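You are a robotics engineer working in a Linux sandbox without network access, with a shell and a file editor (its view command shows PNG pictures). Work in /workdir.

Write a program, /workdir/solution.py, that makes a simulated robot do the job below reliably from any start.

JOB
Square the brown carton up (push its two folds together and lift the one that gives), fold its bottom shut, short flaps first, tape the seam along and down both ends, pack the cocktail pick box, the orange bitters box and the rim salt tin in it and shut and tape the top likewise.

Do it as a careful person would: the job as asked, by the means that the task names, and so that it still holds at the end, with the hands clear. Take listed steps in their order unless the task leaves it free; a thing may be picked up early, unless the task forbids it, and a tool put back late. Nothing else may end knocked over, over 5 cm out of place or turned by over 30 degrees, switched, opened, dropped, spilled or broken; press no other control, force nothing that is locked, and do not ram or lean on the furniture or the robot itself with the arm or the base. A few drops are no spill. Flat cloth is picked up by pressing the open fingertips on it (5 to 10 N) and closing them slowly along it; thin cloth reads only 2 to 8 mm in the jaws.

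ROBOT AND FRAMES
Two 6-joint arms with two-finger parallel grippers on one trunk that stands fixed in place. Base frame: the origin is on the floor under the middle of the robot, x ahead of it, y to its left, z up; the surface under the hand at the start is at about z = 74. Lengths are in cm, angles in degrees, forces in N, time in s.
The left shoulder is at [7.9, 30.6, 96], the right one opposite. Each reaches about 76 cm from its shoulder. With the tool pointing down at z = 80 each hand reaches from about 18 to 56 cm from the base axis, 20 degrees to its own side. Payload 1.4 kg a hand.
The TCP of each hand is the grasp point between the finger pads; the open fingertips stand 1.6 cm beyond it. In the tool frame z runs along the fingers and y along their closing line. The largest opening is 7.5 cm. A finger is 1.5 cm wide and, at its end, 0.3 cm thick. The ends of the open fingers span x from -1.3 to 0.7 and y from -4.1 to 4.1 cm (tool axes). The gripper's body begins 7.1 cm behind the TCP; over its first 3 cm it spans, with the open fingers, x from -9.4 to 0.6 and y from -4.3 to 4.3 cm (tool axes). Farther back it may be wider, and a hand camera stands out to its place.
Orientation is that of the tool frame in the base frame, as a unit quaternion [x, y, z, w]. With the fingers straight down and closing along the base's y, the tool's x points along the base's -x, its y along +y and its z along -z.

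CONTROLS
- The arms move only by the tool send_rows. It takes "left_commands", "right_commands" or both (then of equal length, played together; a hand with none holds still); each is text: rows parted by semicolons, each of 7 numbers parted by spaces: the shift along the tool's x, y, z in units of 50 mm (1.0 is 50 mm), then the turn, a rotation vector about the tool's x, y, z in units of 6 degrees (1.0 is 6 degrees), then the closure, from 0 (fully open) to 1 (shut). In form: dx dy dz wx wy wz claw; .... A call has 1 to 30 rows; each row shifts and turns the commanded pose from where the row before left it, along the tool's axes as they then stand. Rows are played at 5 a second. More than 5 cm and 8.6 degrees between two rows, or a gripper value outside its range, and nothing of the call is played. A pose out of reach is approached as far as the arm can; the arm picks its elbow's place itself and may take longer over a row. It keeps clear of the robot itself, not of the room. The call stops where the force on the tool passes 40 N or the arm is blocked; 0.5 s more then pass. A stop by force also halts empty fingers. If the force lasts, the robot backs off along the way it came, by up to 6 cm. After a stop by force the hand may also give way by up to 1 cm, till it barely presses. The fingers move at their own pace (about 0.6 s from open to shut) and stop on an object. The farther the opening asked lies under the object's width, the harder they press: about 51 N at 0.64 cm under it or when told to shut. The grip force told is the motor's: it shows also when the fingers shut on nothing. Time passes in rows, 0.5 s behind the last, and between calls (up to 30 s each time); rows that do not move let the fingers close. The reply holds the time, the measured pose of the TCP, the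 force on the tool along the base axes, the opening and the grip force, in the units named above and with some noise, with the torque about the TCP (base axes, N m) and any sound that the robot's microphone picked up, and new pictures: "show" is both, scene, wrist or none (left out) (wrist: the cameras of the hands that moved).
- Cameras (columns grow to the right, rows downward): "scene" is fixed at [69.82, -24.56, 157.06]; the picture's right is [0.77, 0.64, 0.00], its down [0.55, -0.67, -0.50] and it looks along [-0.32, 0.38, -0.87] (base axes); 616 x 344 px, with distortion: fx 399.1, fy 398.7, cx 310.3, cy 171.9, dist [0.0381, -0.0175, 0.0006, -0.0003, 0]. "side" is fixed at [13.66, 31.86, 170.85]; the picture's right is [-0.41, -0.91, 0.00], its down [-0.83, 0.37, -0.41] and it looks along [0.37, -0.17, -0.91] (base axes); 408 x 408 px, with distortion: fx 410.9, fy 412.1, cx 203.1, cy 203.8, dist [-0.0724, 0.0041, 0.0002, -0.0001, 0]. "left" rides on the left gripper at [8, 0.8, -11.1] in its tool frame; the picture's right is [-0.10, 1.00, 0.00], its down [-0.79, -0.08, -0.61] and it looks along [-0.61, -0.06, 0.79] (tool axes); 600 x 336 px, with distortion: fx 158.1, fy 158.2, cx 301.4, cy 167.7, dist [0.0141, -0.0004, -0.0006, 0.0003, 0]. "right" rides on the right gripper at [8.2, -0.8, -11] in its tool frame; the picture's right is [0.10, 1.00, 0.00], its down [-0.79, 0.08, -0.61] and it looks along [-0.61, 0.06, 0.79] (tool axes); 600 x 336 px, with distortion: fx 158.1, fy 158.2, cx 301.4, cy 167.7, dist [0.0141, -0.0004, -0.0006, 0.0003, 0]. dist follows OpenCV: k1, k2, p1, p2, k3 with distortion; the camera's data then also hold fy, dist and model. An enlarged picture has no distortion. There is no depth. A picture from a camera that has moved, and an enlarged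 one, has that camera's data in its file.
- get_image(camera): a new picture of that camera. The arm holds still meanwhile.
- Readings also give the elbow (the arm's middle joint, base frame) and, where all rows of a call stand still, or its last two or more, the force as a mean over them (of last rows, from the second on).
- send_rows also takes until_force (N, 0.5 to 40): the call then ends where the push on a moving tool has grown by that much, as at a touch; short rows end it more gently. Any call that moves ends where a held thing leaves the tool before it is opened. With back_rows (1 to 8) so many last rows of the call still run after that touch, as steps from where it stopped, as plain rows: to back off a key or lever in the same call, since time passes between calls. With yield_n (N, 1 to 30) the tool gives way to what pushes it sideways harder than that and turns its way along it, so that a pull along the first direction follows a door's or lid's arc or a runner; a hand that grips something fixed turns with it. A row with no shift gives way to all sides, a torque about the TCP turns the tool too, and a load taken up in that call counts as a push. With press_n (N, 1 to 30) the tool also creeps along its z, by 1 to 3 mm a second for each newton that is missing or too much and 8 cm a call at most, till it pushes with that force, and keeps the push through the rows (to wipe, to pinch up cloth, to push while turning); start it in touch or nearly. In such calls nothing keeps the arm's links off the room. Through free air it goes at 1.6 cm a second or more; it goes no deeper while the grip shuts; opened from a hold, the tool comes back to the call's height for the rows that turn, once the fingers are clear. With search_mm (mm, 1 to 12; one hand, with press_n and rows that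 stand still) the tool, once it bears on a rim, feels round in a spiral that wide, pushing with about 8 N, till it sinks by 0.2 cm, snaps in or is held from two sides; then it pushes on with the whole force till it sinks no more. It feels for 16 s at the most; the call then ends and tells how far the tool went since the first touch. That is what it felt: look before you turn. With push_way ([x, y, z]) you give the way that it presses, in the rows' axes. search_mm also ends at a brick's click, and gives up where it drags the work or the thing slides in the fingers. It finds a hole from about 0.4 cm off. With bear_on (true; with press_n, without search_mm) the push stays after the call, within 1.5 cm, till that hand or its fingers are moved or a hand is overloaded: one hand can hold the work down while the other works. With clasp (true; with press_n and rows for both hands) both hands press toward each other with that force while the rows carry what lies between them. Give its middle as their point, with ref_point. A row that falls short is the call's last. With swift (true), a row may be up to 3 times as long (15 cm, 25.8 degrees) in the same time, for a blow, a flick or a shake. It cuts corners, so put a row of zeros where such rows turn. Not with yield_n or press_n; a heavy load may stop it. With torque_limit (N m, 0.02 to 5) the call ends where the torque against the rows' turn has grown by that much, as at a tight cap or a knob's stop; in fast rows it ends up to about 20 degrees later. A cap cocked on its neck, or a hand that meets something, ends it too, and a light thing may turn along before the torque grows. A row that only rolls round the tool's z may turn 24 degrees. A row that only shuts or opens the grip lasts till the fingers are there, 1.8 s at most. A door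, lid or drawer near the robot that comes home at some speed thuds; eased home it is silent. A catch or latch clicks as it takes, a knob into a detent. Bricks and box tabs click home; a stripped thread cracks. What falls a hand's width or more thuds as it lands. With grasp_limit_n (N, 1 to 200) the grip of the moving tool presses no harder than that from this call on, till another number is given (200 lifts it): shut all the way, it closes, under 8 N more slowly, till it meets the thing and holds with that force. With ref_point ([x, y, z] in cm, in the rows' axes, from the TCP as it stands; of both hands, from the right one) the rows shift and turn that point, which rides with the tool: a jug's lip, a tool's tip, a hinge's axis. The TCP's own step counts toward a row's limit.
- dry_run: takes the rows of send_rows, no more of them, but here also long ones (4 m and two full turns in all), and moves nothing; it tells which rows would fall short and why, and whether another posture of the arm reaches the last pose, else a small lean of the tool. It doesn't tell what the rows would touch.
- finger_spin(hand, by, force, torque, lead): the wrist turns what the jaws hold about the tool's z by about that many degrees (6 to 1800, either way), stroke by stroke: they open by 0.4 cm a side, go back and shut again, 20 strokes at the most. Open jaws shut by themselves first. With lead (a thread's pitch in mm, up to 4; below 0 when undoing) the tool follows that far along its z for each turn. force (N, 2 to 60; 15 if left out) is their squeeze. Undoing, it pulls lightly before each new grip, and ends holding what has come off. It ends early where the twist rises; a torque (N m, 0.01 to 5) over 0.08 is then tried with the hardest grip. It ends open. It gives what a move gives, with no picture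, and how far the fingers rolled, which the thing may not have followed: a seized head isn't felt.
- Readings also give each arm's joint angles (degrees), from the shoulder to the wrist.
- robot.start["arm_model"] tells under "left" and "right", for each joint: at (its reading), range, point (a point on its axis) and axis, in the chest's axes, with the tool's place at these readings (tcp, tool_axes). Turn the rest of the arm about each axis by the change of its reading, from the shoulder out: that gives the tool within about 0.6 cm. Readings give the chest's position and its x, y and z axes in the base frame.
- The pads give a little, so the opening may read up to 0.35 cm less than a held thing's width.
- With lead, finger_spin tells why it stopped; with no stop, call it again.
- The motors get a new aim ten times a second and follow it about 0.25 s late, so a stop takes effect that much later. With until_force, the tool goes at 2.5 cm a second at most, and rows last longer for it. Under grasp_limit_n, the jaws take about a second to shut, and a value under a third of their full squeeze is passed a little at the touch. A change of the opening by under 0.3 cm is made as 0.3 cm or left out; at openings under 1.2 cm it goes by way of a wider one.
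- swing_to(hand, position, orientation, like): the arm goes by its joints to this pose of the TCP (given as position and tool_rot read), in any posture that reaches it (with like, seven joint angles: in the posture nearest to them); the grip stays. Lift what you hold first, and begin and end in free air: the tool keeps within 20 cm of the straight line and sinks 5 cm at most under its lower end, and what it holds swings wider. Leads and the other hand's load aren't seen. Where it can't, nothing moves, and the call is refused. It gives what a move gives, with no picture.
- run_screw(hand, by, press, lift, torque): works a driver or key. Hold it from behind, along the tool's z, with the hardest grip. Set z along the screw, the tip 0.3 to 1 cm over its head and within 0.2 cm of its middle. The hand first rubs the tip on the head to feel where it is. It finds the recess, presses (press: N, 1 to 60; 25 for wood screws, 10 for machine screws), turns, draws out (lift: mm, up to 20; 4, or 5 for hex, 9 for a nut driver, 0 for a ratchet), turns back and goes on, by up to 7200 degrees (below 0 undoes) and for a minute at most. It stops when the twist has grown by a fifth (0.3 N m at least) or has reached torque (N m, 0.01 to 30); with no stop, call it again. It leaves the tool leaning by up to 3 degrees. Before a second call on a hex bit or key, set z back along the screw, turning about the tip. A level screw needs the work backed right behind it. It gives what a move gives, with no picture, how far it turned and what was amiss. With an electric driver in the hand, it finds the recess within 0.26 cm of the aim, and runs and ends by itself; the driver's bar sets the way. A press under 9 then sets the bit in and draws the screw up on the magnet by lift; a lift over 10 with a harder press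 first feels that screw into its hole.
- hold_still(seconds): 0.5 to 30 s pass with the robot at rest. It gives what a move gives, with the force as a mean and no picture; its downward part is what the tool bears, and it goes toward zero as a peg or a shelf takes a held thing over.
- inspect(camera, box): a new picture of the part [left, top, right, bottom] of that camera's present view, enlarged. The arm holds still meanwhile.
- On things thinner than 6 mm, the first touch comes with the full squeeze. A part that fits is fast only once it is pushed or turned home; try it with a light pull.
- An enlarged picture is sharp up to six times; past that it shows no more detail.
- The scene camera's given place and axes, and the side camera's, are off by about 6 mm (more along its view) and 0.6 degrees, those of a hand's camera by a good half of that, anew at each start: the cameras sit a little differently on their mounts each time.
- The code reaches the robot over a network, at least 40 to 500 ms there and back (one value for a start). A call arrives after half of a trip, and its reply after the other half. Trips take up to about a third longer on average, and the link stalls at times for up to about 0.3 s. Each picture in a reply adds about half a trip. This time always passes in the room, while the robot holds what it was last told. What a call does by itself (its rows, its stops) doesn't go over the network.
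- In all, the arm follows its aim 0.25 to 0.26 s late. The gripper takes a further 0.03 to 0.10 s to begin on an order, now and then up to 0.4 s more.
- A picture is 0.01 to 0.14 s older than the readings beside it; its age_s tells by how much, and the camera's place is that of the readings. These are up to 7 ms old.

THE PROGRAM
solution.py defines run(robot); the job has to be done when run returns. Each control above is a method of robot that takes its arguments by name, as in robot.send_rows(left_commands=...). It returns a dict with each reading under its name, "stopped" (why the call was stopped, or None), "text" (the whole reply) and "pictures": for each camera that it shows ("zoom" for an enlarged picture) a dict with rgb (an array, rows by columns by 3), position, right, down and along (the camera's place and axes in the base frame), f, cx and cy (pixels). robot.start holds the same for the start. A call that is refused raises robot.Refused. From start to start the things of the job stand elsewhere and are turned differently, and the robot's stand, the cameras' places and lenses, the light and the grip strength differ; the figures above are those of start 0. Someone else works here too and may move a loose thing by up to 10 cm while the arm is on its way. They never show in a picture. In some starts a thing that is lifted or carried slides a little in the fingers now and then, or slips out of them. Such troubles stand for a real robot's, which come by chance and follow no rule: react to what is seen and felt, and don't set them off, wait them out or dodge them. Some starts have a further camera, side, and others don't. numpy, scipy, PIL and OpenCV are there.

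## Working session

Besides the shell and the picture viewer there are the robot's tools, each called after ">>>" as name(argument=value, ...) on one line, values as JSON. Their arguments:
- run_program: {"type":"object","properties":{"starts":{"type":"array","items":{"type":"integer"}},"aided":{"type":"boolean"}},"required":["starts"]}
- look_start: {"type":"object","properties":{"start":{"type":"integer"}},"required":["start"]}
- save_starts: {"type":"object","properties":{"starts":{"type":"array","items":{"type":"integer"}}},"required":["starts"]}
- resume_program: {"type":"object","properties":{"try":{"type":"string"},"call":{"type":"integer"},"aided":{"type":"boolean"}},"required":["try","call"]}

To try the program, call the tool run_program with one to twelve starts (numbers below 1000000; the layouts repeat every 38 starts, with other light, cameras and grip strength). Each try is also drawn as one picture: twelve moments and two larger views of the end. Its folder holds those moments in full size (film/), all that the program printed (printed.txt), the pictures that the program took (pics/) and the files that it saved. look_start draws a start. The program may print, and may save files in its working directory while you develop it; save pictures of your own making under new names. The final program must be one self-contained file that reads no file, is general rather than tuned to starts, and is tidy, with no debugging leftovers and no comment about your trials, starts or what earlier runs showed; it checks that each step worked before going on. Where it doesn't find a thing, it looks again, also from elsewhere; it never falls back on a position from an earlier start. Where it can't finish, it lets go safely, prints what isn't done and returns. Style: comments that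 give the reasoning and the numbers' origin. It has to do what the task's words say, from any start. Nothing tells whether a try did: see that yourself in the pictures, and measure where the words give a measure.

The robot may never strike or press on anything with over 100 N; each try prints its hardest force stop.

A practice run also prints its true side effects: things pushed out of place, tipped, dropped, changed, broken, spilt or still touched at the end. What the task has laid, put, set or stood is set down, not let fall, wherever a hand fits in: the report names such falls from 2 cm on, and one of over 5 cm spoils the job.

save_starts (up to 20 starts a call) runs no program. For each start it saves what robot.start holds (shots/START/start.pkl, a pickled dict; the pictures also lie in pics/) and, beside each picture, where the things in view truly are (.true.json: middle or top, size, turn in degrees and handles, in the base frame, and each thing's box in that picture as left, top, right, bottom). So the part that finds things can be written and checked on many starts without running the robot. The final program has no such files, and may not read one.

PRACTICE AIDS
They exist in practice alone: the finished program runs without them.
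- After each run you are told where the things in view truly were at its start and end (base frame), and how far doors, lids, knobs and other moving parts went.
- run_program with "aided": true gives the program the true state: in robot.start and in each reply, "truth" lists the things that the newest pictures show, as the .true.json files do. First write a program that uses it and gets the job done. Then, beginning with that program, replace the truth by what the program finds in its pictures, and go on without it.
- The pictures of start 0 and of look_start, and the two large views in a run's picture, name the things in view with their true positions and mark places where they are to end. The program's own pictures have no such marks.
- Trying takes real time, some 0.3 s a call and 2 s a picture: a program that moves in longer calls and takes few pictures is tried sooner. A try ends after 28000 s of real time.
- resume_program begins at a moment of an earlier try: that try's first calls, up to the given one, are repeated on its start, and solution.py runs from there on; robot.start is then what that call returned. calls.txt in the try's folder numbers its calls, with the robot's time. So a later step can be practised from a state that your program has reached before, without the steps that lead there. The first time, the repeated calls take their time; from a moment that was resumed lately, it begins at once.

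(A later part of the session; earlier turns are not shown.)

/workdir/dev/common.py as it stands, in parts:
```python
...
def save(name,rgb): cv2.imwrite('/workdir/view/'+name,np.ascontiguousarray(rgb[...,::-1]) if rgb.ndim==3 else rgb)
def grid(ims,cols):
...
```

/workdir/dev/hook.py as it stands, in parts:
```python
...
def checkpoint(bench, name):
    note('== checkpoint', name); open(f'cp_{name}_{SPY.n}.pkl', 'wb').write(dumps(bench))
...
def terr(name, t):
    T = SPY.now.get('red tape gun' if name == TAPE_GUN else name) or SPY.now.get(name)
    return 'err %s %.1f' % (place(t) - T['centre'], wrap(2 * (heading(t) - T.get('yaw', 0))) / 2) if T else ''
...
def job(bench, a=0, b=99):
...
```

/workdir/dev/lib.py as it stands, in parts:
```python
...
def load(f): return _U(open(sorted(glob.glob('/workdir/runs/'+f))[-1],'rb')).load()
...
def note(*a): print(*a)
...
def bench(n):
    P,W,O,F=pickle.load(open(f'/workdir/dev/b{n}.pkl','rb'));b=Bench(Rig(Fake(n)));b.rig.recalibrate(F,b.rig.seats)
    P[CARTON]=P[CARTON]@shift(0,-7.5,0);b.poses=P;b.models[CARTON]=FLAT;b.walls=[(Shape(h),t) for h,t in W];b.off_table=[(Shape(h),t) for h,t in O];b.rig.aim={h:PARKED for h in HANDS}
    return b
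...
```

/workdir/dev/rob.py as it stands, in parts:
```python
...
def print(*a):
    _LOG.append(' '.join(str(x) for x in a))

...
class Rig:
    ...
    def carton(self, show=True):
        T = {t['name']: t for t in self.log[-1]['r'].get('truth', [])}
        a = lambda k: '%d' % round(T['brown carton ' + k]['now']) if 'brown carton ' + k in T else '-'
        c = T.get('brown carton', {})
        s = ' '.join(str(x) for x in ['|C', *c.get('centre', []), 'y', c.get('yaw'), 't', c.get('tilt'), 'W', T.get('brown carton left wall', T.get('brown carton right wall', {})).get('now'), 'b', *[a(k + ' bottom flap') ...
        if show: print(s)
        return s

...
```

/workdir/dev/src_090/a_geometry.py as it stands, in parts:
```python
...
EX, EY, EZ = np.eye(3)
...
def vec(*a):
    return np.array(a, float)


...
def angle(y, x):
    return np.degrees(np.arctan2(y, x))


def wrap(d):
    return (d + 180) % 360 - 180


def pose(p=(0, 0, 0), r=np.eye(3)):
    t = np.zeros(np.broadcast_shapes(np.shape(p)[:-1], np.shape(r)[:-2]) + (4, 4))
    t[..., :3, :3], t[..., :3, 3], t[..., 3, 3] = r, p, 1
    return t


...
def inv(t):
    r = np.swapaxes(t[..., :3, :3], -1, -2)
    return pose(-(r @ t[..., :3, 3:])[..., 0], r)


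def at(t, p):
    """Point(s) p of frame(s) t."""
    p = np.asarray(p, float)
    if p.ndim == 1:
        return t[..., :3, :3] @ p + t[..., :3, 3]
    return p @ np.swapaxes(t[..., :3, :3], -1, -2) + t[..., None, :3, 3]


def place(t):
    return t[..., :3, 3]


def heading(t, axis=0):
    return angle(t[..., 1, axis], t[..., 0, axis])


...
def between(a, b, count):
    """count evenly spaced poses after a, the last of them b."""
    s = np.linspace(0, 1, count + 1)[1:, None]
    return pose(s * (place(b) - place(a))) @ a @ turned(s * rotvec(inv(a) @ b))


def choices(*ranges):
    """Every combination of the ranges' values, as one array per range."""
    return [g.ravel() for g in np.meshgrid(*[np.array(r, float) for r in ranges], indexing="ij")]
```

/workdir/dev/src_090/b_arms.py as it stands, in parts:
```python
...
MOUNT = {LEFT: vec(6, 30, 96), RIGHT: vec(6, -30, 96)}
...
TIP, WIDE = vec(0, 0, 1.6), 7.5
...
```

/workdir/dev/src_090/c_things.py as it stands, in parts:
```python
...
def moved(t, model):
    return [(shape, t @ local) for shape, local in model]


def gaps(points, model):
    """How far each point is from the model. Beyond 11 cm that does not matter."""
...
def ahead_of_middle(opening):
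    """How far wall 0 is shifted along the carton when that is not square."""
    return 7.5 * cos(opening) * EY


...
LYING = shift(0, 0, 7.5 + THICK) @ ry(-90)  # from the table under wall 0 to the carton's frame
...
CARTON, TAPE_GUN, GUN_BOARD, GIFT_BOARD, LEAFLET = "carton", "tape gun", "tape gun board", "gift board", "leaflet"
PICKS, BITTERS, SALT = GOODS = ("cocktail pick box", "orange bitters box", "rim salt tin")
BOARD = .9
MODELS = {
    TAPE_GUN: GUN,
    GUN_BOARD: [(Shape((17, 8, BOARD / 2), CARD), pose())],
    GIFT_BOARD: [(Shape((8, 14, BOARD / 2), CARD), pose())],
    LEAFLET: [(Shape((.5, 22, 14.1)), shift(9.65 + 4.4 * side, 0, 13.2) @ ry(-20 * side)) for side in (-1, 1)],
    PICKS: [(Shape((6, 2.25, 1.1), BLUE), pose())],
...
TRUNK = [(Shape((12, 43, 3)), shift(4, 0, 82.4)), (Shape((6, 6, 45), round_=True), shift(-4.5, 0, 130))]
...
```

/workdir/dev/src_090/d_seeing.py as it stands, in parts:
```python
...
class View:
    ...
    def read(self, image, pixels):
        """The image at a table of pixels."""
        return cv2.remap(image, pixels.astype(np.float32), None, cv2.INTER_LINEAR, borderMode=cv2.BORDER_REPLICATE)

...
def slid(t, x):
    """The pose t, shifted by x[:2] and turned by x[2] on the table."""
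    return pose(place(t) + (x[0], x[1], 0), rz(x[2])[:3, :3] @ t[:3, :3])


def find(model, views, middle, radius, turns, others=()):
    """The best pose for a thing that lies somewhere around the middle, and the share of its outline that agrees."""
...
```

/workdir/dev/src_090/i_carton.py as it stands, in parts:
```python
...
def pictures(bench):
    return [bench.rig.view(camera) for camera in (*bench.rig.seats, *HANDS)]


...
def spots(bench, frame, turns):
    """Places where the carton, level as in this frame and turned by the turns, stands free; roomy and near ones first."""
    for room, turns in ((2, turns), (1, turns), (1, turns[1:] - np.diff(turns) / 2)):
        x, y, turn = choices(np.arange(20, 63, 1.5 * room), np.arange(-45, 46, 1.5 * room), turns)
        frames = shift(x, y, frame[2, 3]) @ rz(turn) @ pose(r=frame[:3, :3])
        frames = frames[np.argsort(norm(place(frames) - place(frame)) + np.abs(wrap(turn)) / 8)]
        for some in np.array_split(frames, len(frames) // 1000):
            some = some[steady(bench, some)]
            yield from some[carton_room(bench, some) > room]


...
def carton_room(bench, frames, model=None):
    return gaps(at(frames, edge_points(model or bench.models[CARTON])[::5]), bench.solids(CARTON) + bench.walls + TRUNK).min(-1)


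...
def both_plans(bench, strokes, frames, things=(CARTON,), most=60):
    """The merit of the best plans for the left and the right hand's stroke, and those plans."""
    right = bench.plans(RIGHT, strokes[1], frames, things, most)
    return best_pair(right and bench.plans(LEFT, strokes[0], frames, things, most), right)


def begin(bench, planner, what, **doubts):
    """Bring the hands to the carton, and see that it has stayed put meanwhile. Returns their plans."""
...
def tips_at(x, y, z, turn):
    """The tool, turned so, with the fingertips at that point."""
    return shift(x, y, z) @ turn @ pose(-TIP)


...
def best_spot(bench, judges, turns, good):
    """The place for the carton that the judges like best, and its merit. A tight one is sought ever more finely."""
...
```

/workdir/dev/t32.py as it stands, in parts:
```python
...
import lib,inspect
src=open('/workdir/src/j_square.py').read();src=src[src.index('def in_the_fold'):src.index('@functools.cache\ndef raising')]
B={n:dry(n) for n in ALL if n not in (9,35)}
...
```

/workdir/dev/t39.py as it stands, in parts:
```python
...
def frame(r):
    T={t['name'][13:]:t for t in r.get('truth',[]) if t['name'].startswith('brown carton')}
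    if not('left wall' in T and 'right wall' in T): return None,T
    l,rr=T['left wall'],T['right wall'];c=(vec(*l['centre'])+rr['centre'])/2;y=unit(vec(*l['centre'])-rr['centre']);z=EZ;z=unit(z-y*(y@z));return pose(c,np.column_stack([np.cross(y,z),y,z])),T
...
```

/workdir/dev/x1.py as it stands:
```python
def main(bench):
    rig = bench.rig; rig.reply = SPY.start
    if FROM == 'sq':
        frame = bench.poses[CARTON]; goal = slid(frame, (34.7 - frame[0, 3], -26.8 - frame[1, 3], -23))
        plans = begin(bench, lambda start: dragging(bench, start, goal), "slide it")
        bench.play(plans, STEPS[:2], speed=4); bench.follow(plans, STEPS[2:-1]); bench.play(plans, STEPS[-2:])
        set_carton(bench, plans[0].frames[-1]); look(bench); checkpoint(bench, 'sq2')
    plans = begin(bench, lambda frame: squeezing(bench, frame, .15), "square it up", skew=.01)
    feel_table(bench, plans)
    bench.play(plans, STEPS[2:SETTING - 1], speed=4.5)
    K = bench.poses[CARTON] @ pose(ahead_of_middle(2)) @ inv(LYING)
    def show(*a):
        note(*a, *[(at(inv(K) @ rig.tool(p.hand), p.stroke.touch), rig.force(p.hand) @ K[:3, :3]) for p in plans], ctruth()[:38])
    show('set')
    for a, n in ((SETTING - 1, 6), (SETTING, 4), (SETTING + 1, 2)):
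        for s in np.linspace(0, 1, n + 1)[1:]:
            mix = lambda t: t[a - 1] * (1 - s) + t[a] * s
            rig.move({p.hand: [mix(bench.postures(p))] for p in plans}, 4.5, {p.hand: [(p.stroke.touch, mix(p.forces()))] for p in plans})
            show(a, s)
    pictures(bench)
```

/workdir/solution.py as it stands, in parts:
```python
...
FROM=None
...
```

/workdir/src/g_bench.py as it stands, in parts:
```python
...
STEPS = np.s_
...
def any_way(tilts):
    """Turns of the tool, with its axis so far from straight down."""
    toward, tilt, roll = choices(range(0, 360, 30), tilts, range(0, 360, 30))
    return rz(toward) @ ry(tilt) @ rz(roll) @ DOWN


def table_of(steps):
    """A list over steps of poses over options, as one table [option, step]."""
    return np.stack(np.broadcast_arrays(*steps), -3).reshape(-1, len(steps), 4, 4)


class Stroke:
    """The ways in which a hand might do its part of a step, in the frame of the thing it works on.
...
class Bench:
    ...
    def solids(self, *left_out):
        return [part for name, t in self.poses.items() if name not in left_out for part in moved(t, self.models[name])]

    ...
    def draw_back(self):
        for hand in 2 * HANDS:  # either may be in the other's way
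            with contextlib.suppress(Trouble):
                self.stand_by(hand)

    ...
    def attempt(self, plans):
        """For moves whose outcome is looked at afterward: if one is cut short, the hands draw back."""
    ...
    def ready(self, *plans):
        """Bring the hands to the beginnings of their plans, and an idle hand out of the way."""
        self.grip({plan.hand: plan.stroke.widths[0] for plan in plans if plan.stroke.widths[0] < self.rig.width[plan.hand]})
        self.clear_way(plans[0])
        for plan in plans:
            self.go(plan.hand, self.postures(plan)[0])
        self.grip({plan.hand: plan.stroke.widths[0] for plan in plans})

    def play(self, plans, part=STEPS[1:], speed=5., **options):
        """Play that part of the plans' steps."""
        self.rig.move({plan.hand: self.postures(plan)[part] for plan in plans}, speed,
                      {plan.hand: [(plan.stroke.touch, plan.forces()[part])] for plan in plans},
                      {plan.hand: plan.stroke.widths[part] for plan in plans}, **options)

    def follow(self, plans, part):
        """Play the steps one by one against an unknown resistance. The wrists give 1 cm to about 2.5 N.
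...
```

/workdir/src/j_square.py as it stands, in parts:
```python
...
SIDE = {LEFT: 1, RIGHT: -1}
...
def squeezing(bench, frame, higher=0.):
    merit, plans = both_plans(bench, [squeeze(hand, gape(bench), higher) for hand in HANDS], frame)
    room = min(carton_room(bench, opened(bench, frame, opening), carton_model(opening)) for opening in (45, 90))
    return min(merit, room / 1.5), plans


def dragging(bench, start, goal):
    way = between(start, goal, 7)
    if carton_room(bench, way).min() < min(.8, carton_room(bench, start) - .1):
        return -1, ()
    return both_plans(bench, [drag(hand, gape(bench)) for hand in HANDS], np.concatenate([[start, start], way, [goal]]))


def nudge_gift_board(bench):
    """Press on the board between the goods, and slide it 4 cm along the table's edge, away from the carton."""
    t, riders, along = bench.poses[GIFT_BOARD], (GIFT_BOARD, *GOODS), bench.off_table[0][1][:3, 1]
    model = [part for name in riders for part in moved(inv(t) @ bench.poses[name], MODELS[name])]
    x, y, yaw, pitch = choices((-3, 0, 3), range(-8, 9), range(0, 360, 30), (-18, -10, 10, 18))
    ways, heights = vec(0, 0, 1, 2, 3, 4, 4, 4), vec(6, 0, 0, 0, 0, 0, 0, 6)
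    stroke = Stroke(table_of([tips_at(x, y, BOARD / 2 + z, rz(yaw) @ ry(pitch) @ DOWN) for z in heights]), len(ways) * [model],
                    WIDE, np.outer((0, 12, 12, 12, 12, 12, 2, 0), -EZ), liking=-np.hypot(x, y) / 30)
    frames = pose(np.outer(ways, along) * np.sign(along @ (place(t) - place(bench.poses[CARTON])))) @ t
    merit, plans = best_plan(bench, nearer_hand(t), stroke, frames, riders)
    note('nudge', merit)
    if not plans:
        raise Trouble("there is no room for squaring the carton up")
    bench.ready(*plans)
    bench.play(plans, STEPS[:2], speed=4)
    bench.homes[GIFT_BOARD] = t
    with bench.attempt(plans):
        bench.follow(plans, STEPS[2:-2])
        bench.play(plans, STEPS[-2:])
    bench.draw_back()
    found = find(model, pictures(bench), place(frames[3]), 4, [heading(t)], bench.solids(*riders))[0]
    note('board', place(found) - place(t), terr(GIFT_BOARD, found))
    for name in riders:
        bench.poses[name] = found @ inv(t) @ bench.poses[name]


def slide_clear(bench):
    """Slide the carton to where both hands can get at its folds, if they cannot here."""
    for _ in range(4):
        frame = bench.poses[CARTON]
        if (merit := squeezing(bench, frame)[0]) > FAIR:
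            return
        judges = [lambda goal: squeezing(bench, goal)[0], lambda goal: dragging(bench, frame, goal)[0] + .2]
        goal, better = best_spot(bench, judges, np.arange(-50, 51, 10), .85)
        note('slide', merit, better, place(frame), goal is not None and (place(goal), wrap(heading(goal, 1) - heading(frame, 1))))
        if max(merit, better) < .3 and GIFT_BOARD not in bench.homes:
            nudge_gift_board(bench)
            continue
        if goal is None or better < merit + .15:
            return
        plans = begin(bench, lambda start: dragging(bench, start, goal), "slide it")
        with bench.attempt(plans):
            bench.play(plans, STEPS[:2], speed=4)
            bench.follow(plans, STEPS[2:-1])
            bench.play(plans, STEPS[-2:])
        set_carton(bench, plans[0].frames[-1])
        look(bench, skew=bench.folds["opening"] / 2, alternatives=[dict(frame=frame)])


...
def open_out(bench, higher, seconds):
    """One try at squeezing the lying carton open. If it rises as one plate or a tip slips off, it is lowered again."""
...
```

>>> resume_program(try="094_start263", call=119, aided=true)

```text
start 263: the program ran to its end; ended at 263 s after 0 calls; force stops 0; side effects: none; picture: runs/095_start263/film.png
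truly, at the start (base frame, cm): cocktail pick box middle [44.6, 3.4, 76.0], turned 16.0 degrees; brown carton inside top [22.5, -15.4, 81.8], turned -125.0 degrees; orange bitters box middle [42.1, 12.1, 76.9], turned 16.0 degrees; rim salt tin middle [47.2, -5.5, 76.8], turned 16.0 degrees; brown carton left bottom flap middle [21.0, -10.6, 74.8], turned to 0.0 degrees (shut 90.0, open 0.0); brown carton left wall middle [27.9, -15.5, 74.8], turned to 2.0 degrees (shut 90.0, open 0.0); brown carton front bottom flap middle [18.9, -12.8, 74.2], turned to 0.0 degrees (shut 90.0, open 0.0); gift board middle [44.8, 3.0, 74.4], turned 16.0 degrees; brown carton left top flap middle [34.8, -20.4, 74.8], turned to 0.0 degrees (shut 90.0, open 0.0); brown carton front top flap middle [33.4, -23.1, 74.2], turned to 0.0 degrees (shut 90.0, open 0.0); brown carton back top flap middle [24.8, -35.3, 75.1], turned to 0.0 degrees (shut 90.0, open 0.0); brown carton back wall middle [17.5, -30.2, 75.1], turned to 178.0 degrees (shut 90.0, open 0.0); brown carton right top flap middle [22.7, -37.6, 74.4], turned to -0.0 degrees (shut 90.0, open 0.0); brown carton back bottom flap middle [10.3, -25.1, 75.1], turned to 0.0 degrees (shut 90.0, open 0.0); carton leaflet middle [52.1, -49.1, 87.3], turned -140.0 degrees
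truly, at the end (base frame, cm): brown carton middle [30.4, -18.8, 74.2], turned -93.0 degrees; cocktail pick box middle [48.3, 5.1, 76.0], turned 16.0 degrees; brown carton inside top [25.9, -18.6, 81.8], turned -93.0 degrees; orange bitters box middle [46.0, 13.4, 76.9], turned 16.0 degrees; rim salt tin middle [51.0, -4.2, 76.8], turned 16.0 degrees; brown carton left wall middle [30.5, -15.8, 74.8], turned to 2.0 degrees (shut 90.0, open 0.0); brown carton right wall middle [29.4, -36.8, 74.4], turned to 2.0 degrees (shut 90.0, open 0.0); brown carton back wall middle [29.6, -33.8, 75.1], turned to 178.0 degrees (shut 90.0, open 0.0); brown carton right top flap middle [37.9, -37.3, 74.4], turned to -0.0 degrees (shut 90.0, open 0.0); brown carton left bottom flap middle [22.1, -15.3, 74.8], turned to 0.3 degrees (shut 90.0, open 0.0); brown carton left top flap middle [39.0, -16.3, 74.8], turned to 0.0 degrees (shut 90.0, open 0.0); brown carton back top flap middle [38.4, -34.3, 75.1], turned to 0.0 degrees (shut 90.0, open 0.0); brown carton right bottom flap middle [20.9, -36.3, 74.4], turned to -0.0 degrees (shut 90.0, open 0.0); brown carton front bottom flap middle [21.5, -18.3, 74.2], turned to 0.0 degrees (shut 90.0, open 0.0); brown carton front top flap middle [39.2, -19.3, 74.2], turned to 0.0 degrees (shut 90.0, open 0.0); brown carton back bottom flap middle [20.7, -33.3, 75.1], turned to 0.0 degrees (shut 90.0, open 0.0)
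truly, parts that move: brown carton left bottom flap turns from 90 (shut) to 0 (open) degrees: 0 at the start, 0 to 0.4 on the way, 0.3 at the end; brown carton left wall turns from 90 (shut) to 0 (open) degrees: 2 at the start, 2 to 2 on the way, 2 at the end; brown carton front bottom flap turns from 90 (shut) to 0 (open) degrees: 0 at the start, 0 to 0 on the way, 0 at the end; brown carton left top flap turns from 90 (shut) to 0 (open) degrees: 0 at the start, 0 to 0 on the way, 0 at the end; brown carton front top flap turns from 90 (shut) to 0 (open) degrees: 0 at the start, 0 to 0 on the way, 0 at the end; brown carton back top flap turns from 90 (shut) to 0 (open) degrees: 0 at the start, 0 to 0 on the way, 0 at the end; brown carton back wall turns from 90 (shut) to 0 (open) degrees: 178 at the start, 178 to 178 on the way, 178 at the end; brown carton right top flap turns from 90 (shut) to 0 (open) degrees: -0 at the start, -0 to -0 on the way, -0 at the end
```

```bash
cd /workdir/dev; ./A 095_start263 60 385 190
```

```text
119 FAIL begin:1480 < main:2792 Troublethe hands cannot get at the carton to slide it
```

```bash
cd /workdir/dev; grep -n "^def " lib.py; cat > t92.py <<'EOF'
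from lib import *
ims=[]
for f in ('092_start263/cp_s1_66.pkl','092_start237/cp_s1_64.pkl'):
    b=load(f);S=4;X,Y=np.meshgrid(np.arange(90,-15,-1/S),np.arange(50,-80,-1/S),indexing='ij');im=np.full(X.shape+(3,),235,np.uint8)
    def paint(model,z,c): im[gaps(np.stack([X,Y,0*X+z],-1),model)<.05]=c
    paint(b.off_table,80,(255,255,255));paint(b.walls,80,(150,150,220));paint(TRUNK,82,(120,120,120))
    for n,z,c in ((GUN_BOARD,74.4,(200,170,120)),(GIFT_BOARD,74.4,(200,170,120)),(CARTON,74.3,(220,150,60)),(CARTON,74.6,(220,150,60)),(TAPE_GUN,77.8,(220,0,0)),(PICKS,76,(0,0,220)),(BITTERS,76,(250,120,0)),(SALT,76,(0,150,0))):
        paint(moved(b.poses[n],b.models[n]),z,c)
    for z in range(74,100): paint(moved(b.poses[LEAFLET],b.models[LEAFLET]),z,(0,0,0))
    im[(np.abs(X%20)<.1)|(np.abs(Y%20)<.1)]=(0,200,200);im[(np.abs(X)<.1)|(np.abs(Y)<.1)]=(0,0,0)
    for h in HANDS: im[np.hypot(X-6,Y-MOUNT[h][1])<4]=(0,0,0)
    ims.append(im)
save('p.png',grid(ims,2))
EOF
python3 t92.py
```

```text
9:def trueposes(T):
18:def show(v,model,others=(),sc=1.5,reach=.4):
27:def load(f): return _U(open(sorted(glob.glob('/workdir/runs/'+f))[-1],'rb')).load()
28:def views(run):
33:def note(*a): print(*a)
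34:def sv(n):
39:def crop(v,P,half,size=300,model=None):
47:def bench(n):
53:def dry(n):
62:def top(b,extra=(),plans=(),sc=3.2):
75:def ctruth(): return ''
76:def why(b,hand,q):
81:def go_(s,hand,goal,*a,**k):
86:def drify(b):
```

View /workdir/view/p.png

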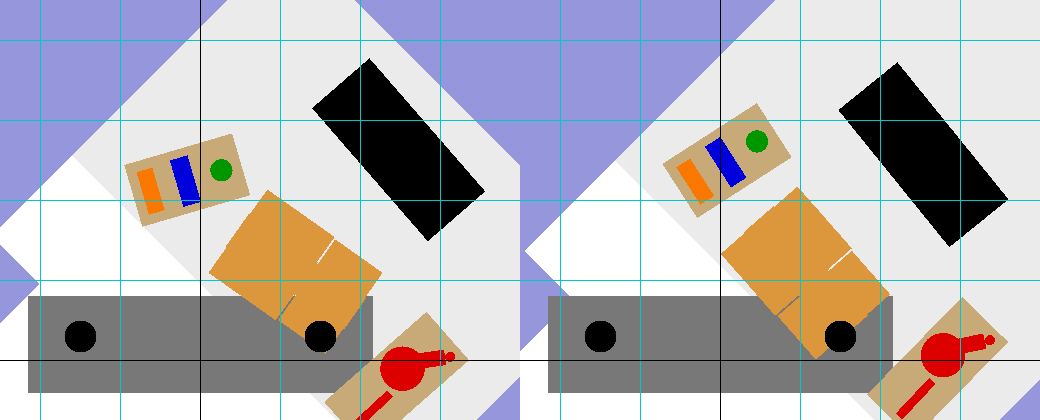

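```bash
cd /workdir/dev; python3 - <<'EOF'
s=open('x1.py').read()
s=s.replace('''goal = slid(frame, (34.7 - frame[0, 3], -26.8 - frame[1, 3], -23))
''','''goal, better = best_spot(bench, [lambda goal: squeezing(bench, goal)[0], lambda goal: dragging(bench, frame, goal)[0] + .2], np.array([-24, -20]), .85); note(place(goal), better)
''')
open('x1.py','w').write(s)
EOF
./B x1.py 094_start263 sq
```

```text
/workdir/runs/094_start263/cp_sq_119.pkl
```

>>> resume_program(try="094_start263", call=119, aided=true)

```text
start 263: the program ran to its end; ended at 263 s after 0 calls; force stops 0; side effects: none; picture: runs/096_start263/film.png
truly, at the start (base frame, cm): cocktail pick box middle [44.6, 3.4, 76.0], turned 16.0 degrees; brown carton inside top [22.5, -15.4, 81.8], turned -125.0 degrees; orange bitters box middle [42.1, 12.1, 76.9], turned 16.0 degrees; rim salt tin middle [47.2, -5.5, 76.8], turned 16.0 degrees; brown carton left bottom flap middle [21.0, -10.6, 74.8], turned to 0.0 degrees (shut 90.0, open 0.0); brown carton left wall middle [27.9, -15.5, 74.8], turned to 2.0 degrees (shut 90.0, open 0.0); brown carton front bottom flap middle [18.9, -12.8, 74.2], turned to 0.0 degrees (shut 90.0, open 0.0); gift board middle [44.8, 3.0, 74.4], turned 16.0 degrees; brown carton left top flap middle [34.8, -20.4, 74.8], turned to 0.0 degrees (shut 90.0, open 0.0); brown carton front top flap middle [33.4, -23.1, 74.2], turned to 0.0 degrees (shut 90.0, open 0.0); brown carton back top flap middle [24.8, -35.3, 75.1], turned to 0.0 degrees (shut 90.0, open 0.0); brown carton back wall middle [17.5, -30.2, 75.1], turned to 178.0 degrees (shut 90.0, open 0.0); brown carton right top flap middle [22.7, -37.6, 74.4], turned to -0.0 degrees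 (shut 90.0, open 0.0); brown carton back bottom flap middle [10.3, -25.1, 75.1], turned to 0.0 degrees (shut 90.0, open 0.0); carton leaflet middle [52.1, -49.1, 87.3], turned -140.0 degrees
truly, at the end (base frame, cm): brown carton middle [30.4, -18.8, 74.2], turned -93.0 degrees; cocktail pick box middle [48.3, 5.1, 76.0], turned 16.0 degrees; brown carton inside top [25.9, -18.6, 81.8], turned -93.0 degrees; orange bitters box middle [46.0, 13.4, 76.9], turned 16.0 degrees; rim salt tin middle [51.0, -4.2, 76.8], turned 16.0 degrees; brown carton left wall middle [30.5, -15.8, 74.8], turned to 2.0 degrees (shut 90.0, open 0.0); brown carton right wall middle [29.4, -36.8, 74.4], turned to 2.0 degrees (shut 90.0, open 0.0); brown carton back wall middle [29.6, -33.8, 75.1], turned to 178.0 degrees (shut 90.0, open 0.0); brown carton right top flap middle [37.9, -37.3, 74.4], turned to -0.0 degrees (shut 90.0, open 0.0); brown carton left bottom flap middle [22.1, -15.3, 74.8], turned to 0.3 degrees (shut 90.0, open 0.0); brown carton left top flap middle [39.0, -16.3, 74.8], turned to 0.0 degrees (shut 90.0, open 0.0); brown carton back top flap middle [38.4, -34.3, 75.1], turned to 0.0 degrees (shut 90.0, open 0.0); brown carton right bottom flap middle [20.9, -36.3, 74.4], turned to -0.0 degrees (shut 90.0, open 0.0); brown carton front bottom flap middle [21.5, -18.3, 74.2], turned to 0.0 degrees (shut 90.0, open 0.0); brown carton front top flap middle [39.2, -19.3, 74.2], turned to 0.0 degrees (shut 90.0, open 0.0); brown carton back bottom flap middle [20.7, -33.3, 75.1], turned to 0.0 degrees (shut 90.0, open 0.0)
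truly, parts that move: brown carton left bottom flap turns from 90 (shut) to 0 (open) degrees: 0 at the start, 0 to 0.3 on the way, 0.3 at the end; brown carton left wall turns from 90 (shut) to 0 (open) degrees: 2 at the start, 2 to 2 on the way, 2 at the end; brown carton front bottom flap turns from 90 (shut) to 0 (open) degrees: 0 at the start, 0 to 0 on the way, 0 at the end; brown carton left top flap turns from 90 (shut) to 0 (open) degrees: 0 at the start, 0 to 0 on the way, 0 at the end; brown carton front top flap turns from 90 (shut) to 0 (open) degrees: 0 at the start, 0 to 0 on the way, 0 at the end; brown carton back top flap turns from 90 (shut) to 0 (open) degrees: 0 at the start, 0 to 0 on the way, 0 at the end; brown carton back wall turns from 90 (shut) to 0 (open) degrees: 178 at the start, 178 to 178 on the way, 178 at the end; brown carton right top flap turns from 90 (shut) to 0 (open) degrees: -0 at the start, -0 to -0 on the way, -0 at the end
```

```bash
cd /workdir/dev; ./A 096_start263 60 385 190
```

```text
119 FAIL _split:789 < spots:1432 < best_of:1448 < best_spot:1596 < main:2791 ValueErrornumber sections must be larger than 0.
```

```bash
cd /workdir/dev; sed -i 's|np.array_split(frames, len(frames) // 1000)|np.array_split(frames, len(frames) // 1000 + 1)|' ../src/i_carton.py; cat > t93.py <<'EOF'
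from lib import *
b=load('094_start263/cp_sq_119.pkl');frame=b.poses[CARTON]
def desc(p):
    R=(pose(ahead_of_middle(2))@inv(LYING))[:3,:3].T@p.tools[6][:3,:3];z=R[:,2];return '%s(%3d %3d)'%(p.hand[0],angle(-SIDE[p.hand]*z[1],-z[2]),angle(z[0],-z[2]))
for turn in range(-50,41,10):
    res=[]
    for x in np.arange(24,46,2.):
        for y in np.arange(-36,-14,2.):
            g=slid(frame,(x-frame[0,3],y-frame[1,3],turn))
            if carton_room(b,g)>1:
                m,p=squeezing(b,g,.15)
                if m>.3: res.append((m,'%d %d %.1f %s %s'%(x,y,m,desc(p[0]),desc(p[1]))))
    print(turn-93,len(res),' | '.join(r[1] for r in sorted(res)[::-1][:4]))
EOF
time python3 t93.py
```

```text
-143 0 
-133 0 
-123 0 
-113 0 
-103 0 
-93 1 30 -26 0.5 l( 38  11) r( 45  41)
-83 0 
-73 0 
-63 0 
-53 0 
real	0m5.671s
user	0m5.468s
sys	0m0.084s
```

```bash
cd /workdir/dev; cp -r ../src src_096; cat ed.py; cat > e_tmp.py <<'EOF'
from ed import *
s=open('/workdir/src/j_square.py').read()
a=s.index('def nudge_gift_board');b=s.index('def slide_clear')
s=s[:a]+'''def nudging(bench, model):
    """Both hands press on the gift board beside the goods, and slide it along the table's edge, away from the carton.

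    They also turn it so that it lies across the table. Shift and turn stay within what counts as in place.
    """
    t, along = bench.poses[GIFT_BOARD], bench.off_table[0][1][:3, 1]
    along = along * np.sign(along @ (place(t) - place(bench.poses[CARTON])))
    goal = slid(t, (*4 * along[:2], np.clip(wrap(2 * (angle(*along[1::-1]) - heading(t))) / 2, -22, 22)))
    turn, heights = any_way([15]), vec(6, 0, 0, 0, 0, 0, 0, 0, 0, 0, 6)
    way, x, y = choices(range(len(turn)), (-6.5, 0, 6.5), (4.5, 12.5))
    strokes = [Stroke(table_of([tips_at(x, y * SIDE[hand] * np.sign(t[1, 1]), BOARD / 2 + z, turn[way.astype(int)]) for z in heights]),
                      len(heights) * [model], forces=np.outer((0, *8 * [9], 2, 0), -EZ), liking=y / 30) for hand in HANDS]
    return both_plans(bench, strokes, np.concatenate([[t, t], between(t, goal, 5), 4 * [goal]]), (GIFT_BOARD, *GOODS))


def nudge_gift_board(bench):
    t, riders = bench.poses[GIFT_BOARD], (GIFT_BOARD, *GOODS)
    model = [part for name in riders for part in moved(inv(t) @ bench.poses[name], MODELS[name])]
    merit, plans = nudging(bench, model)
    note('nudge', merit)
    bench.homes[GIFT_BOARD] = t
    if not plans:
        return
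    bench.ready(*plans)
    with bench.attempt(plans):
        bench.play(plans, STEPS[:2], speed=4)
        bench.follow(plans, STEPS[2:-2])
        bench.play(plans, STEPS[-2:])
    bench.draw_back()
    goal = plans[0].frames[-1]
    found = find(model, pictures(bench), place(goal), 5, heading(between(t, goal, 4)), bench.solids(*riders))[0]
    note('board', place(found) - place(t), heading(found) - heading(t), terr(GIFT_BOARD, found))
    for name in riders:
        bench.poses[name] = found @ inv(t) @ bench.poses[name]


'''+s[b:]
open('/workdir/src/j_square.py','w').write(s)
EOF
python3 e_tmp.py; cat > t93.py <<'EOF'
from lib import *
def desc(p):
    R=(pose(ahead_of_middle(2))@inv(LYING))[:3,:3].T@p.tools[6][:3,:3];z=R[:,2];return '%s(%3d %3d)'%(p.hand[0],angle(-SIDE[p.hand]*z[1],-z[2]),angle(z[0],-z[2]))
for f in ('092_start263/cp_s1_66.pkl','092_start237/cp_s1_64.pkl'):
  b=load(f);frame=b.poses[CARTON]
  t, riders = b.poses[GIFT_BOARD], (GIFT_BOARD, *GOODS)
  model = [part for name in riders for part in moved(inv(t) @ b.poses[name], MODELS[name])]
  m,P=nudging(b,model);print(m,[at(p.tools[1],TIP) for p in P])
  if not P: continue
  for name in riders: b.poses[name]=P[0].frames[-1]@inv(t)@b.poses[name]
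  for h in range(-130,-69,10):
    res=[]
    for x in np.arange(24,46,2.):
        for y in np.arange(-36,-14,2.):
            g=slid(frame,(x-frame[0,3],y-frame[1,3],h+180-heading(frame,1)))
            if carton_room(b,g)>1:
                m,p=squeezing(b,g,.15)
                if m>.3: res.append((m,'%d %d %.1f %s %s'%(x,y,m,desc(p[0]),desc(p[1]))))
    print(h,len(res),' | '.join(r[1] for r in sorted(res)[::-1][:4]))
EOF
time python3 t93.py
```

```text
def sub(f,*pairs):
    f='/workdir/'+(f if '/' in f else 'src/'+f+'.py');s=open(f).read()
    for a,b in pairs:
        assert a in s,(f,a); s=s.replace(a,b)
    open(f,'w').write(s)
def cut(f,a,b,new):
    f='/workdir/'+(f if '/' in f else 'src/'+f+'.py');s=open(f).read();i=s.index(a);j=s.index(b,i+1) if b else len(s)
    open(f,'w').write(s[:i]+new+s[j:])
1.0 [array([-6.5 , 12.5 ,  0.45]), array([ -6.5 , -12.5 ,   0.45])]
-130 2 36 -30 0.9 l( 42  50) r( 17   2) | 36 -28 0.5 l( 35  35) r( 19   5)
-120 6 36 -26 0.7 l( 35  35) r( 17   2) | 36 -24 0.5 l( 35  34) r( 17   2) | 34 -28 0.4 l( 40  26) r( 17   2) | 34 -26 0.4 l( 35  35) r( 17   2)
-110 2 34 -24 0.6 l( 35  35) r( 17   2) | 34 -26 0.4 l( 31  20) r( 25  12)
-100 0 
-90 5 30 -20 0.6 l( 38  11) r( 24  14) | 32 -22 0.6 l( 31  20) r( 27  27) | 30 -26 0.5 l( 38  11) r( 45  41) | 30 -22 0.4 l( 38  11) r( 28  22)
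-80 1 32 -20 0.5 l( 27   7) r( 31  42)
-70 0 
1.0 [array([-6.5 , 12.5 ,  0.45]), array([ -6.5 , -12.5 ,   0.45])]
-130 2 38 -28 0.5 l( 31  42) r( 17   2) | 38 -26 0.5 l( 37  40) r( 17   2)
-120 5 36 -26 0.8 l( 35  35) r( 17   2) | 34 -28 0.4 l( 40  26) r( 17   2) | 34 -26 0.4 l( 31  20) r( 17   2) | 34 -24 0.4 l( 40  26) r( 19   5)
-110 1 34 -24 0.6 l( 32  19) r( 17   2)
-100 3 32 -26 0.5 l( 31  20) r( 31  29) | 32 -24 0.4 l( 31  20) r( 33  25) | 32 -22 0.3 l( 40  26) r( 17   2)
-90 4 30 -20 0.4 l( 38  11) r( 24  14) | 30 -26 0.4 l( 38  11) r( 46  49) | 30 -24 0.4 l( 38  11) r( 32  37) | 32 -22 0.4 l( 31  20) r( 27  27)
-80 1 32 -20 0.5 l( 34   4) r( 31  42)
-70 0 
real	0m9.061s
user	0m8.929s
sys	0m0.079s
```

```bash
cd /workdir/dev; python3 - <<'EOF'
s=open('x1.py').read()
a=s.index("    if FROM == 'sq'");b=s.index("    plans = begin(bench, lambda frame: squeezing")
s=s[:a]+'''    if FROM == 's1':
        nudge_gift_board(bench); checkpoint(bench, 'nu')
    if FROM != 'sq':
        slide_clear(bench); checkpoint(bench, 'sq')
'''+s[b:]
open('x1.py','w').write(s)
EOF
./B x1.py 092_start263 s1
```

```text
/workdir/runs/092_start263/cp_s1_66.pkl
```

>>> resume_program(try="092_start263", call=66, aided=true)

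```text
start 263: the program ran to its end; ended at 270 s after 87 calls; force stops 0; side effects: gift board was pushed out of place; carton is still touched; carton back is still touched; picture: runs/097_start263/film.png
truly, at the start (base frame, cm): cocktail pick box middle [44.6, 3.4, 76.0], turned 16.0 degrees; brown carton inside top [22.5, -15.4, 81.8], turned -125.0 degrees; orange bitters box middle [42.1, 12.1, 76.9], turned 16.0 degrees; rim salt tin middle [47.2, -5.5, 76.8], turned 16.0 degrees; brown carton left bottom flap middle [21.0, -10.6, 74.8], turned to 0.0 degrees (shut 90.0, open 0.0); brown carton left wall middle [27.9, -15.5, 74.8], turned to 2.0 degrees (shut 90.0, open 0.0); brown carton front bottom flap middle [18.9, -12.8, 74.2], turned to 0.0 degrees (shut 90.0, open 0.0); gift board middle [44.8, 3.0, 74.4], turned 16.0 degrees; brown carton left top flap middle [34.8, -20.4, 74.8], turned to 0.0 degrees (shut 90.0, open 0.0); brown carton front top flap middle [33.4, -23.1, 74.2], turned to 0.0 degrees (shut 90.0, open 0.0); brown carton back top flap middle [24.8, -35.3, 75.1], turned to 0.0 degrees (shut 90.0, open 0.0); brown carton back wall middle [17.5, -30.2, 75.1], turned to 178.0 degrees (shut 90.0, open 0.0); brown carton right top flap middle [22.7, -37.6, 74.4], turned to -0.0 degrees (shut 90.0, open 0.0); brown carton back bottom flap middle [10.3, -25.1, 75.1], turned to 0.0 degrees (shut 90.0, open 0.0); carton leaflet middle [52.1, -49.1, 87.3], turned -140.0 degrees
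truly, at the end (base frame, cm): brown carton middle [38.9, -18.6, 74.5], turned -119.0 degrees; cocktail pick box middle [48.3, 7.4, 76.0], turned 34.0 degrees; brown carton inside top [34.9, -16.6, 82.1], turned -119.0 degrees; orange bitters box middle [43.2, 14.8, 76.9], turned 34.0 degrees; rim salt tin middle [53.6, -0.3, 76.8], turned 34.0 degrees; brown carton left wall middle [40.7, -15.4, 78.2], turned to 25.4 degrees (shut 90.0, open 0.0); brown carton right wall middle [30.4, -33.9, 77.2], turned to 25.4 degrees (shut 90.0, open 0.0); brown carton back wall middle [32.2, -30.6, 80.9], turned to 154.6 degrees (shut 90.0, open 0.0); brown carton left bottom flap middle [33.2, -11.2, 78.2], turned to 0.0 degrees (shut 90.0, open 0.0); brown carton left top flap middle [48.1, -19.5, 78.2], turned to 0.0 degrees (shut 90.0, open 0.0); brown carton right bottom flap middle [23.0, -29.7, 77.2], turned to -0.6 degrees (shut 90.0, open 0.0); brown carton right top flap middle [37.8, -38.0, 77.2], turned to -0.0 degrees (shut 90.0, open 0.0); brown carton back bottom flap middle [24.4, -26.3, 80.8], turned to 1.6 degrees (shut 90.0, open 0.0); brown carton front bottom flap middle [31.1, -14.3, 74.5], turned to 0.2 degrees (shut 90.0, open 0.0); brown carton back top flap middle [40.0, -34.9, 80.9], turned to 0.0 degrees (shut 90.0, open 0.0); gift board middle [48.6, 7.0, 74.4], turned 34.0 degrees
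truly, parts that move: brown carton left bottom flap turns from 90 (shut) to 0 (open) degrees: 0 at the start, 0 to 0 on the way, 0 at the end; brown carton left wall turns from 90 (shut) to 0 (open) degrees: 2 at the start, 2 to 25.4 on the way, 25.4 at the end; brown carton front bottom flap turns from 90 (shut) to 0 (open) degrees: 0 at the start, 0 to 0.2 on the way, 0.2 at the end; brown carton left top flap turns from 90 (shut) to 0 (open) degrees: 0 at the start, 0 to 0 on the way, 0 at the end; brown carton front top flap turns from 90 (shut) to 0 (open) degrees: 0 at the start, 0 to 0.1 on the way, 0.1 at the end; brown carton back top flap turns from 90 (shut) to 0 (open) degrees: 0 at the start, 0 to 0 on the way, 0 at the end; brown carton back wall turns from 90 (shut) to 0 (open) degrees: 178 at the start, 154.6 to 178 on the way, 154.6 at the end; brown carton right top flap turns from 90 (shut) to 0 (open) degrees: -0 at the start, -0 to -0 on the way, -0 at the end
```

```bash
cd /workdir/dev; ./A 097_start263 60 385 190
```

```text
66 nudge 1.00
84 board [3.9 3.9 0.] 17.89 
84 == checkpoint nu
84 slide -1.7902476 0.86 [22.1 -23.9 81.8] [35. -24. 81.8] 10.0
84 slide it 0.66
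103 look [8.3 -0.5] [-1.5 -0.9] 2.21 0.4 |C y None t None W 2 b 0 - 0 0 t 0 0 0 0
103 slide 0.21397273 0.95 [33.6 -24.8 81.8] [35. -24. 81.8] 0.0
103 slide it 1.00
123 look [9.3 8.8] [0.6 -0.8] 2.84 0.4 |C y None t None W 2 b 0 0 0 0 t 0 0 0 0
123 == checkpoint sq
123 square it up 0.95
136 felt left -0.06 [-2.0 4.4 7.5]
136 felt right -0.07 [-0.3 -2.2 6.9]
137 set [-0.1 11. 0.4] [0.5 2.2 3.2] [-0.1 -24.8 0.9] [0.2 -2.4 0.8] |C 39.1 -17.8 74.2 y -117.0 t 0 W 2 b 
138 6 0.17 [-0.2 10.8 0.4] [-4. 6.5 1.5] [-0.2 -24.7 1.] [2. -7.3 -2.3] |C 39.1 -17.8 74.3 y -117.0 t 0 W 2 b 
139 6 0.33 [-0.2 10.6 0.5] [-3. 10.6 1.6] [-0.3 -24.6 1.1] [-1.4 -9.6 -0.7] |C 39.1 -17.8 74.2 y -118.0 t 0 W 2 b 
140 6 0.50 [-0.2 10.4 0.5] [0.2 14.6 5.7] [-0.4 -24.4 1.1] [-0.8 -13.7 0.] |C 39.0 -17.8 74.2 y -118.0 t 0 W 2 b 
141 6 0.67 [-0.3 10.3 0.5] [-2. 18.7 5.7] [-0.5 -24.4 1.1] [-0.3 -16.8 0.6] |C 39.0 -17.8 74.2 y -118.0 t 0 W 2 b 
142 6 0.83 [-0.4 10.1 0.6] [-2.4 21.5 2.6] [-0.8 -24.2 1.1] [-1.3 -19.9 0.8] |C 39.0 -17.8 74.2 y -118.0 t 0 W 2 b 
143 6 1.00 [-0.4 9.9 0.6] [-1.9 26.5 4.8] [-0.9 -24.1 1.2] [-1.1 -23.7 1.1] |C 39.0 -17.8 74.2 y -118.0 t 0 W 3 b 
144 7 0.25 [-0.4 9.8 0.6] [1.7 27.1 3.1] [-0.9 -24.2 1.6] [-0.9 -27.7 0.] |C 39.0 -17.8 74.2 y -118.0 t 0 W 4 b 
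145 7 0.50 [-0.3 9.7 0.8] [-1.3 29.2 0.4] [-1. -24.2 2.1] [-0.7 -27. 0.8] |C 39.0 -17.9 74.2 y -119.0 t 0 W 6 b 
146 7 0.75 [-0.3 9.6 0.8] [1.3 27.2 -0.] [-1. -24.2 2.6] [-0.3 -25. 1.5] |C 39.0 -18.0 74.2 y -119.0 t 0 W 8 b 
147 7 1.00 [-0.1 9.4 1.] [2.4 27.4 -2.4] [-1.1 -24.3 3.3] [0. -26.5 2.] |C 38.9 -18.2 74.3 y -119.0 t 1 W 11 b
148 8 0.50 [0.3 9.6 1.3] [-1.8 18.6 -0.2] [-1. -24.2 5.] [-1.8 -17.5 3.4] |C 39.0 -18.4 74.5 y -120.0 t 2 W 19 b
149 8 1.00 [0.2 9.8 1.1] [-1.4 9.8 -0.7] [-0.7 -24.1 6.5] [-1.2 -9.9 0.5] |C 38.9 -18.6 74.5 y -119.0 t 2 W 25 b
```

```bash
cd /workdir/dev; cat > x2.py <<'EOF'
def main(bench):
    bench.rig.reply = SPY.start
    open_out(bench, .15, 3)
    if bench.folds['opening'] > 80:
        bench.stage = 2; job(bench)
EOF
./B x2.py 097_start263 sq; python3 t90.py 097
```

```text
/workdir/runs/097_start263/cp_sq_123.pkl
```

>>> resume_program(try="097_start263", call=123, aided=true)

```text
start 263: the program ran to its end; ended at 844 s after 256 calls; force stops 0; side effects: gift board was pushed out of place; picture: runs/098_start263/film.png
truly, at the start (base frame, cm): cocktail pick box middle [44.6, 3.4, 76.0], turned 16.0 degrees; brown carton inside top [22.5, -15.4, 81.8], turned -125.0 degrees; orange bitters box middle [42.1, 12.1, 76.9], turned 16.0 degrees; rim salt tin middle [47.2, -5.5, 76.8], turned 16.0 degrees; brown carton left bottom flap middle [21.0, -10.6, 74.8], turned to 0.0 degrees (shut 90.0, open 0.0); brown carton left wall middle [27.9, -15.5, 74.8], turned to 2.0 degrees (shut 90.0, open 0.0); brown carton front bottom flap middle [18.9, -12.8, 74.2], turned to 0.0 degrees (shut 90.0, open 0.0); gift board middle [44.8, 3.0, 74.4], turned 16.0 degrees; brown carton left top flap middle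 [34.8, -20.4, 74.8], turned to 0.0 degrees (shut 90.0, open 0.0); brown carton front top flap middle [33.4, -23.1, 74.2], turned to 0.0 degrees (shut 90.0, open 0.0); brown carton back top flap middle [24.8, -35.3, 75.1], turned to 0.0 degrees (shut 90.0, open 0.0); brown carton back wall middle [17.5, -30.2, 75.1], turned to 178.0 degrees (shut 90.0, open 0.0); brown carton right top flap middle [22.7, -37.6, 74.4], turned to -0.0 degrees (shut 90.0, open 0.0); brown carton back bottom flap middle [10.3, -25.1, 75.1], turned to 0.0 degrees (shut 90.0, open 0.0); carton leaflet middle [52.1, -49.1, 87.3], turned -140.0 degrees
truly, at the end (base frame, cm): brown carton middle [34.8, -23.2, 86.6], turned -49.0 degrees; cocktail pick box middle [48.3, 7.4, 76.0], turned 34.0 degrees; brown carton inside top [40.6, -18.1, 91.1], turned -49.0 degrees; orange bitters box middle [43.2, 14.8, 76.9], turned 34.0 degrees; rim salt tin middle [53.6, -0.3, 76.8], turned 34.0 degrees; brown carton front bottom flap middle [37.1, -21.2, 94.0], turned to 52.6 degrees (shut 90.0, open 0.0); brown carton left bottom flap middle [36.2, -13.3, 91.2], turned to 91.8 degrees (shut 90.0, open 0.0); brown carton back bottom flap middle [44.5, -15.6, 94.0], turned to 52.6 degrees (shut 90.0, open 0.0); brown carton right bottom flap middle [45.4, -23.5, 91.3], turned to 90.9 degrees (shut 90.0, open 0.0); brown carton left wall middle [33.8, -10.3, 86.6], turned to 87.4 degrees (shut 90.0, open 0.0); brown carton right wall middle [47.8, -26.4, 86.6], turned to 87.4 degrees (shut 90.0, open 0.0); brown carton back wall middle [46.8, -13.6, 86.6], turned to 92.6 degrees (shut 90.0, open 0.0); brown carton front top flap middle [34.8, -23.1, 77.8], turned to 1.0 degrees (shut 90.0, open 0.0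); brown carton left top flap middle [33.8, -10.3, 78.2], turned to 0.0 degrees (shut 90.0, open 0.0); brown carton right top flap middle [47.8, -26.5, 78.2], turned to -0.0 degrees (shut 90.0, open 0.0); brown carton back top flap middle [46.8, -13.6, 77.8], turned to 1.3 degrees (shut 90.0, open 0.0)
truly, parts that move: brown carton left bottom flap turns from 90 (shut) to 0 (open) degrees: 0 at the start, -1.1 to 153.4 on the way, 91.8 at the end; brown carton left wall turns from 90 (shut) to 0 (open) degrees: 2 at the start, 2 to 135 on the way, 87.4 at the end; brown carton front bottom flap turns from 90 (shut) to 0 (open) degrees: 0 at the start, 0 to 90.4 on the way, 52.6 at the end; brown carton left top flap turns from 90 (shut) to 0 (open) degrees: 0 at the start, 0 to 0 on the way, 0 at the end; brown carton front top flap turns from 90 (shut) to 0 (open) degrees: 0 at the start, -0.2 to 3.3 on the way, 1 at the end; brown carton back top flap turns from 90 (shut) to 0 (open) degrees: 0 at the start, 0 to 4.4 on the way, 1.3 at the end; brown carton back wall turns from 90 (shut) to 0 (open) degrees: 178 at the start, 45 to 178 on the way, 92.6 at the end; brown carton right top flap turns from 90 (shut) to 0 (open) degrees: -0 at the start, -0 to -0 on the way, -0 at the end
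```

```bash
cd /workdir/dev; python3 t90.py 098; ./A 098_start263 60 170 150; ./S 098
```

```text
098/263#1      41 | L fwd  38 side  35  d   1.7  0.4  1.0 | R fwd  17 side   2  d  -3.3 -0.4  7.8
123 square it up 0.95
137 felt left -0.06 [-3.5 7.5 9.5]
137 felt right -0.07 [-1.4 -1.8 8.4]
143 opened 35 0.82 [0.3 -0.8 0. -1. 0.5 -1.6 6.5] |C 38.6 -19.0 74.4 y -119.0 t 1 W 41 b -1 0 1 1 t 0 0 - 0
148 opened 70 0.92 [0.9 -1.4 -0. -0.8 0.7 -0.5 7.3] |C 38.2 -19.5 74.9 y -119.0 t 1 W 77 b -1 0 1 1 t 0 0 0 0
150 |C 37.0 -21.2 81.3 y -118.0 t 41 W 135 b -1 0 1 1 t 0 0 0 0
155 look [1.3 5.8 6.7 5.7 6.4 1.4 0.8 0.8] [2.9 5.3] 90.20 0.4 |C 38.2 -19.8 74.2 y -118.0 t 0 W 90 b -1 0 1 1 t 0 0 - 0
155 == s2 fold its bottom shut 0s cpu 3
155 carry it 1.00
162 |C 38.2 -19.9 74.2 y -118.0 t 0 W 89 b -1 0 1 1 t 0 0 - 0
163 |C 28.7 -15.0 87.4 y -119.0 t 87 W 90 b -1 0 1 1 t 0 0 0 0
169 look [7.5 1.1 1.4 1.6 0.7 0.8 -0.5 -0.5] [-0.8 0.3] 89.96 0.4 |C 30.9 -15.8 86.6 y -120.0 t 90 W 90 b -1 0 1 1 t 0 0 0 1
169 fold it 0.69
098_start263: s2@155 s3@289  245s cpu 24
340 MISHAP Blocked('stopped in row 11 (right hand): the held thing left the tool; the commanded pose is now the measured one') drive:807 < move:788 < 
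354 position -1 0.20 False
354 position -1 0.20 False
354 position -1 0.20 False
```

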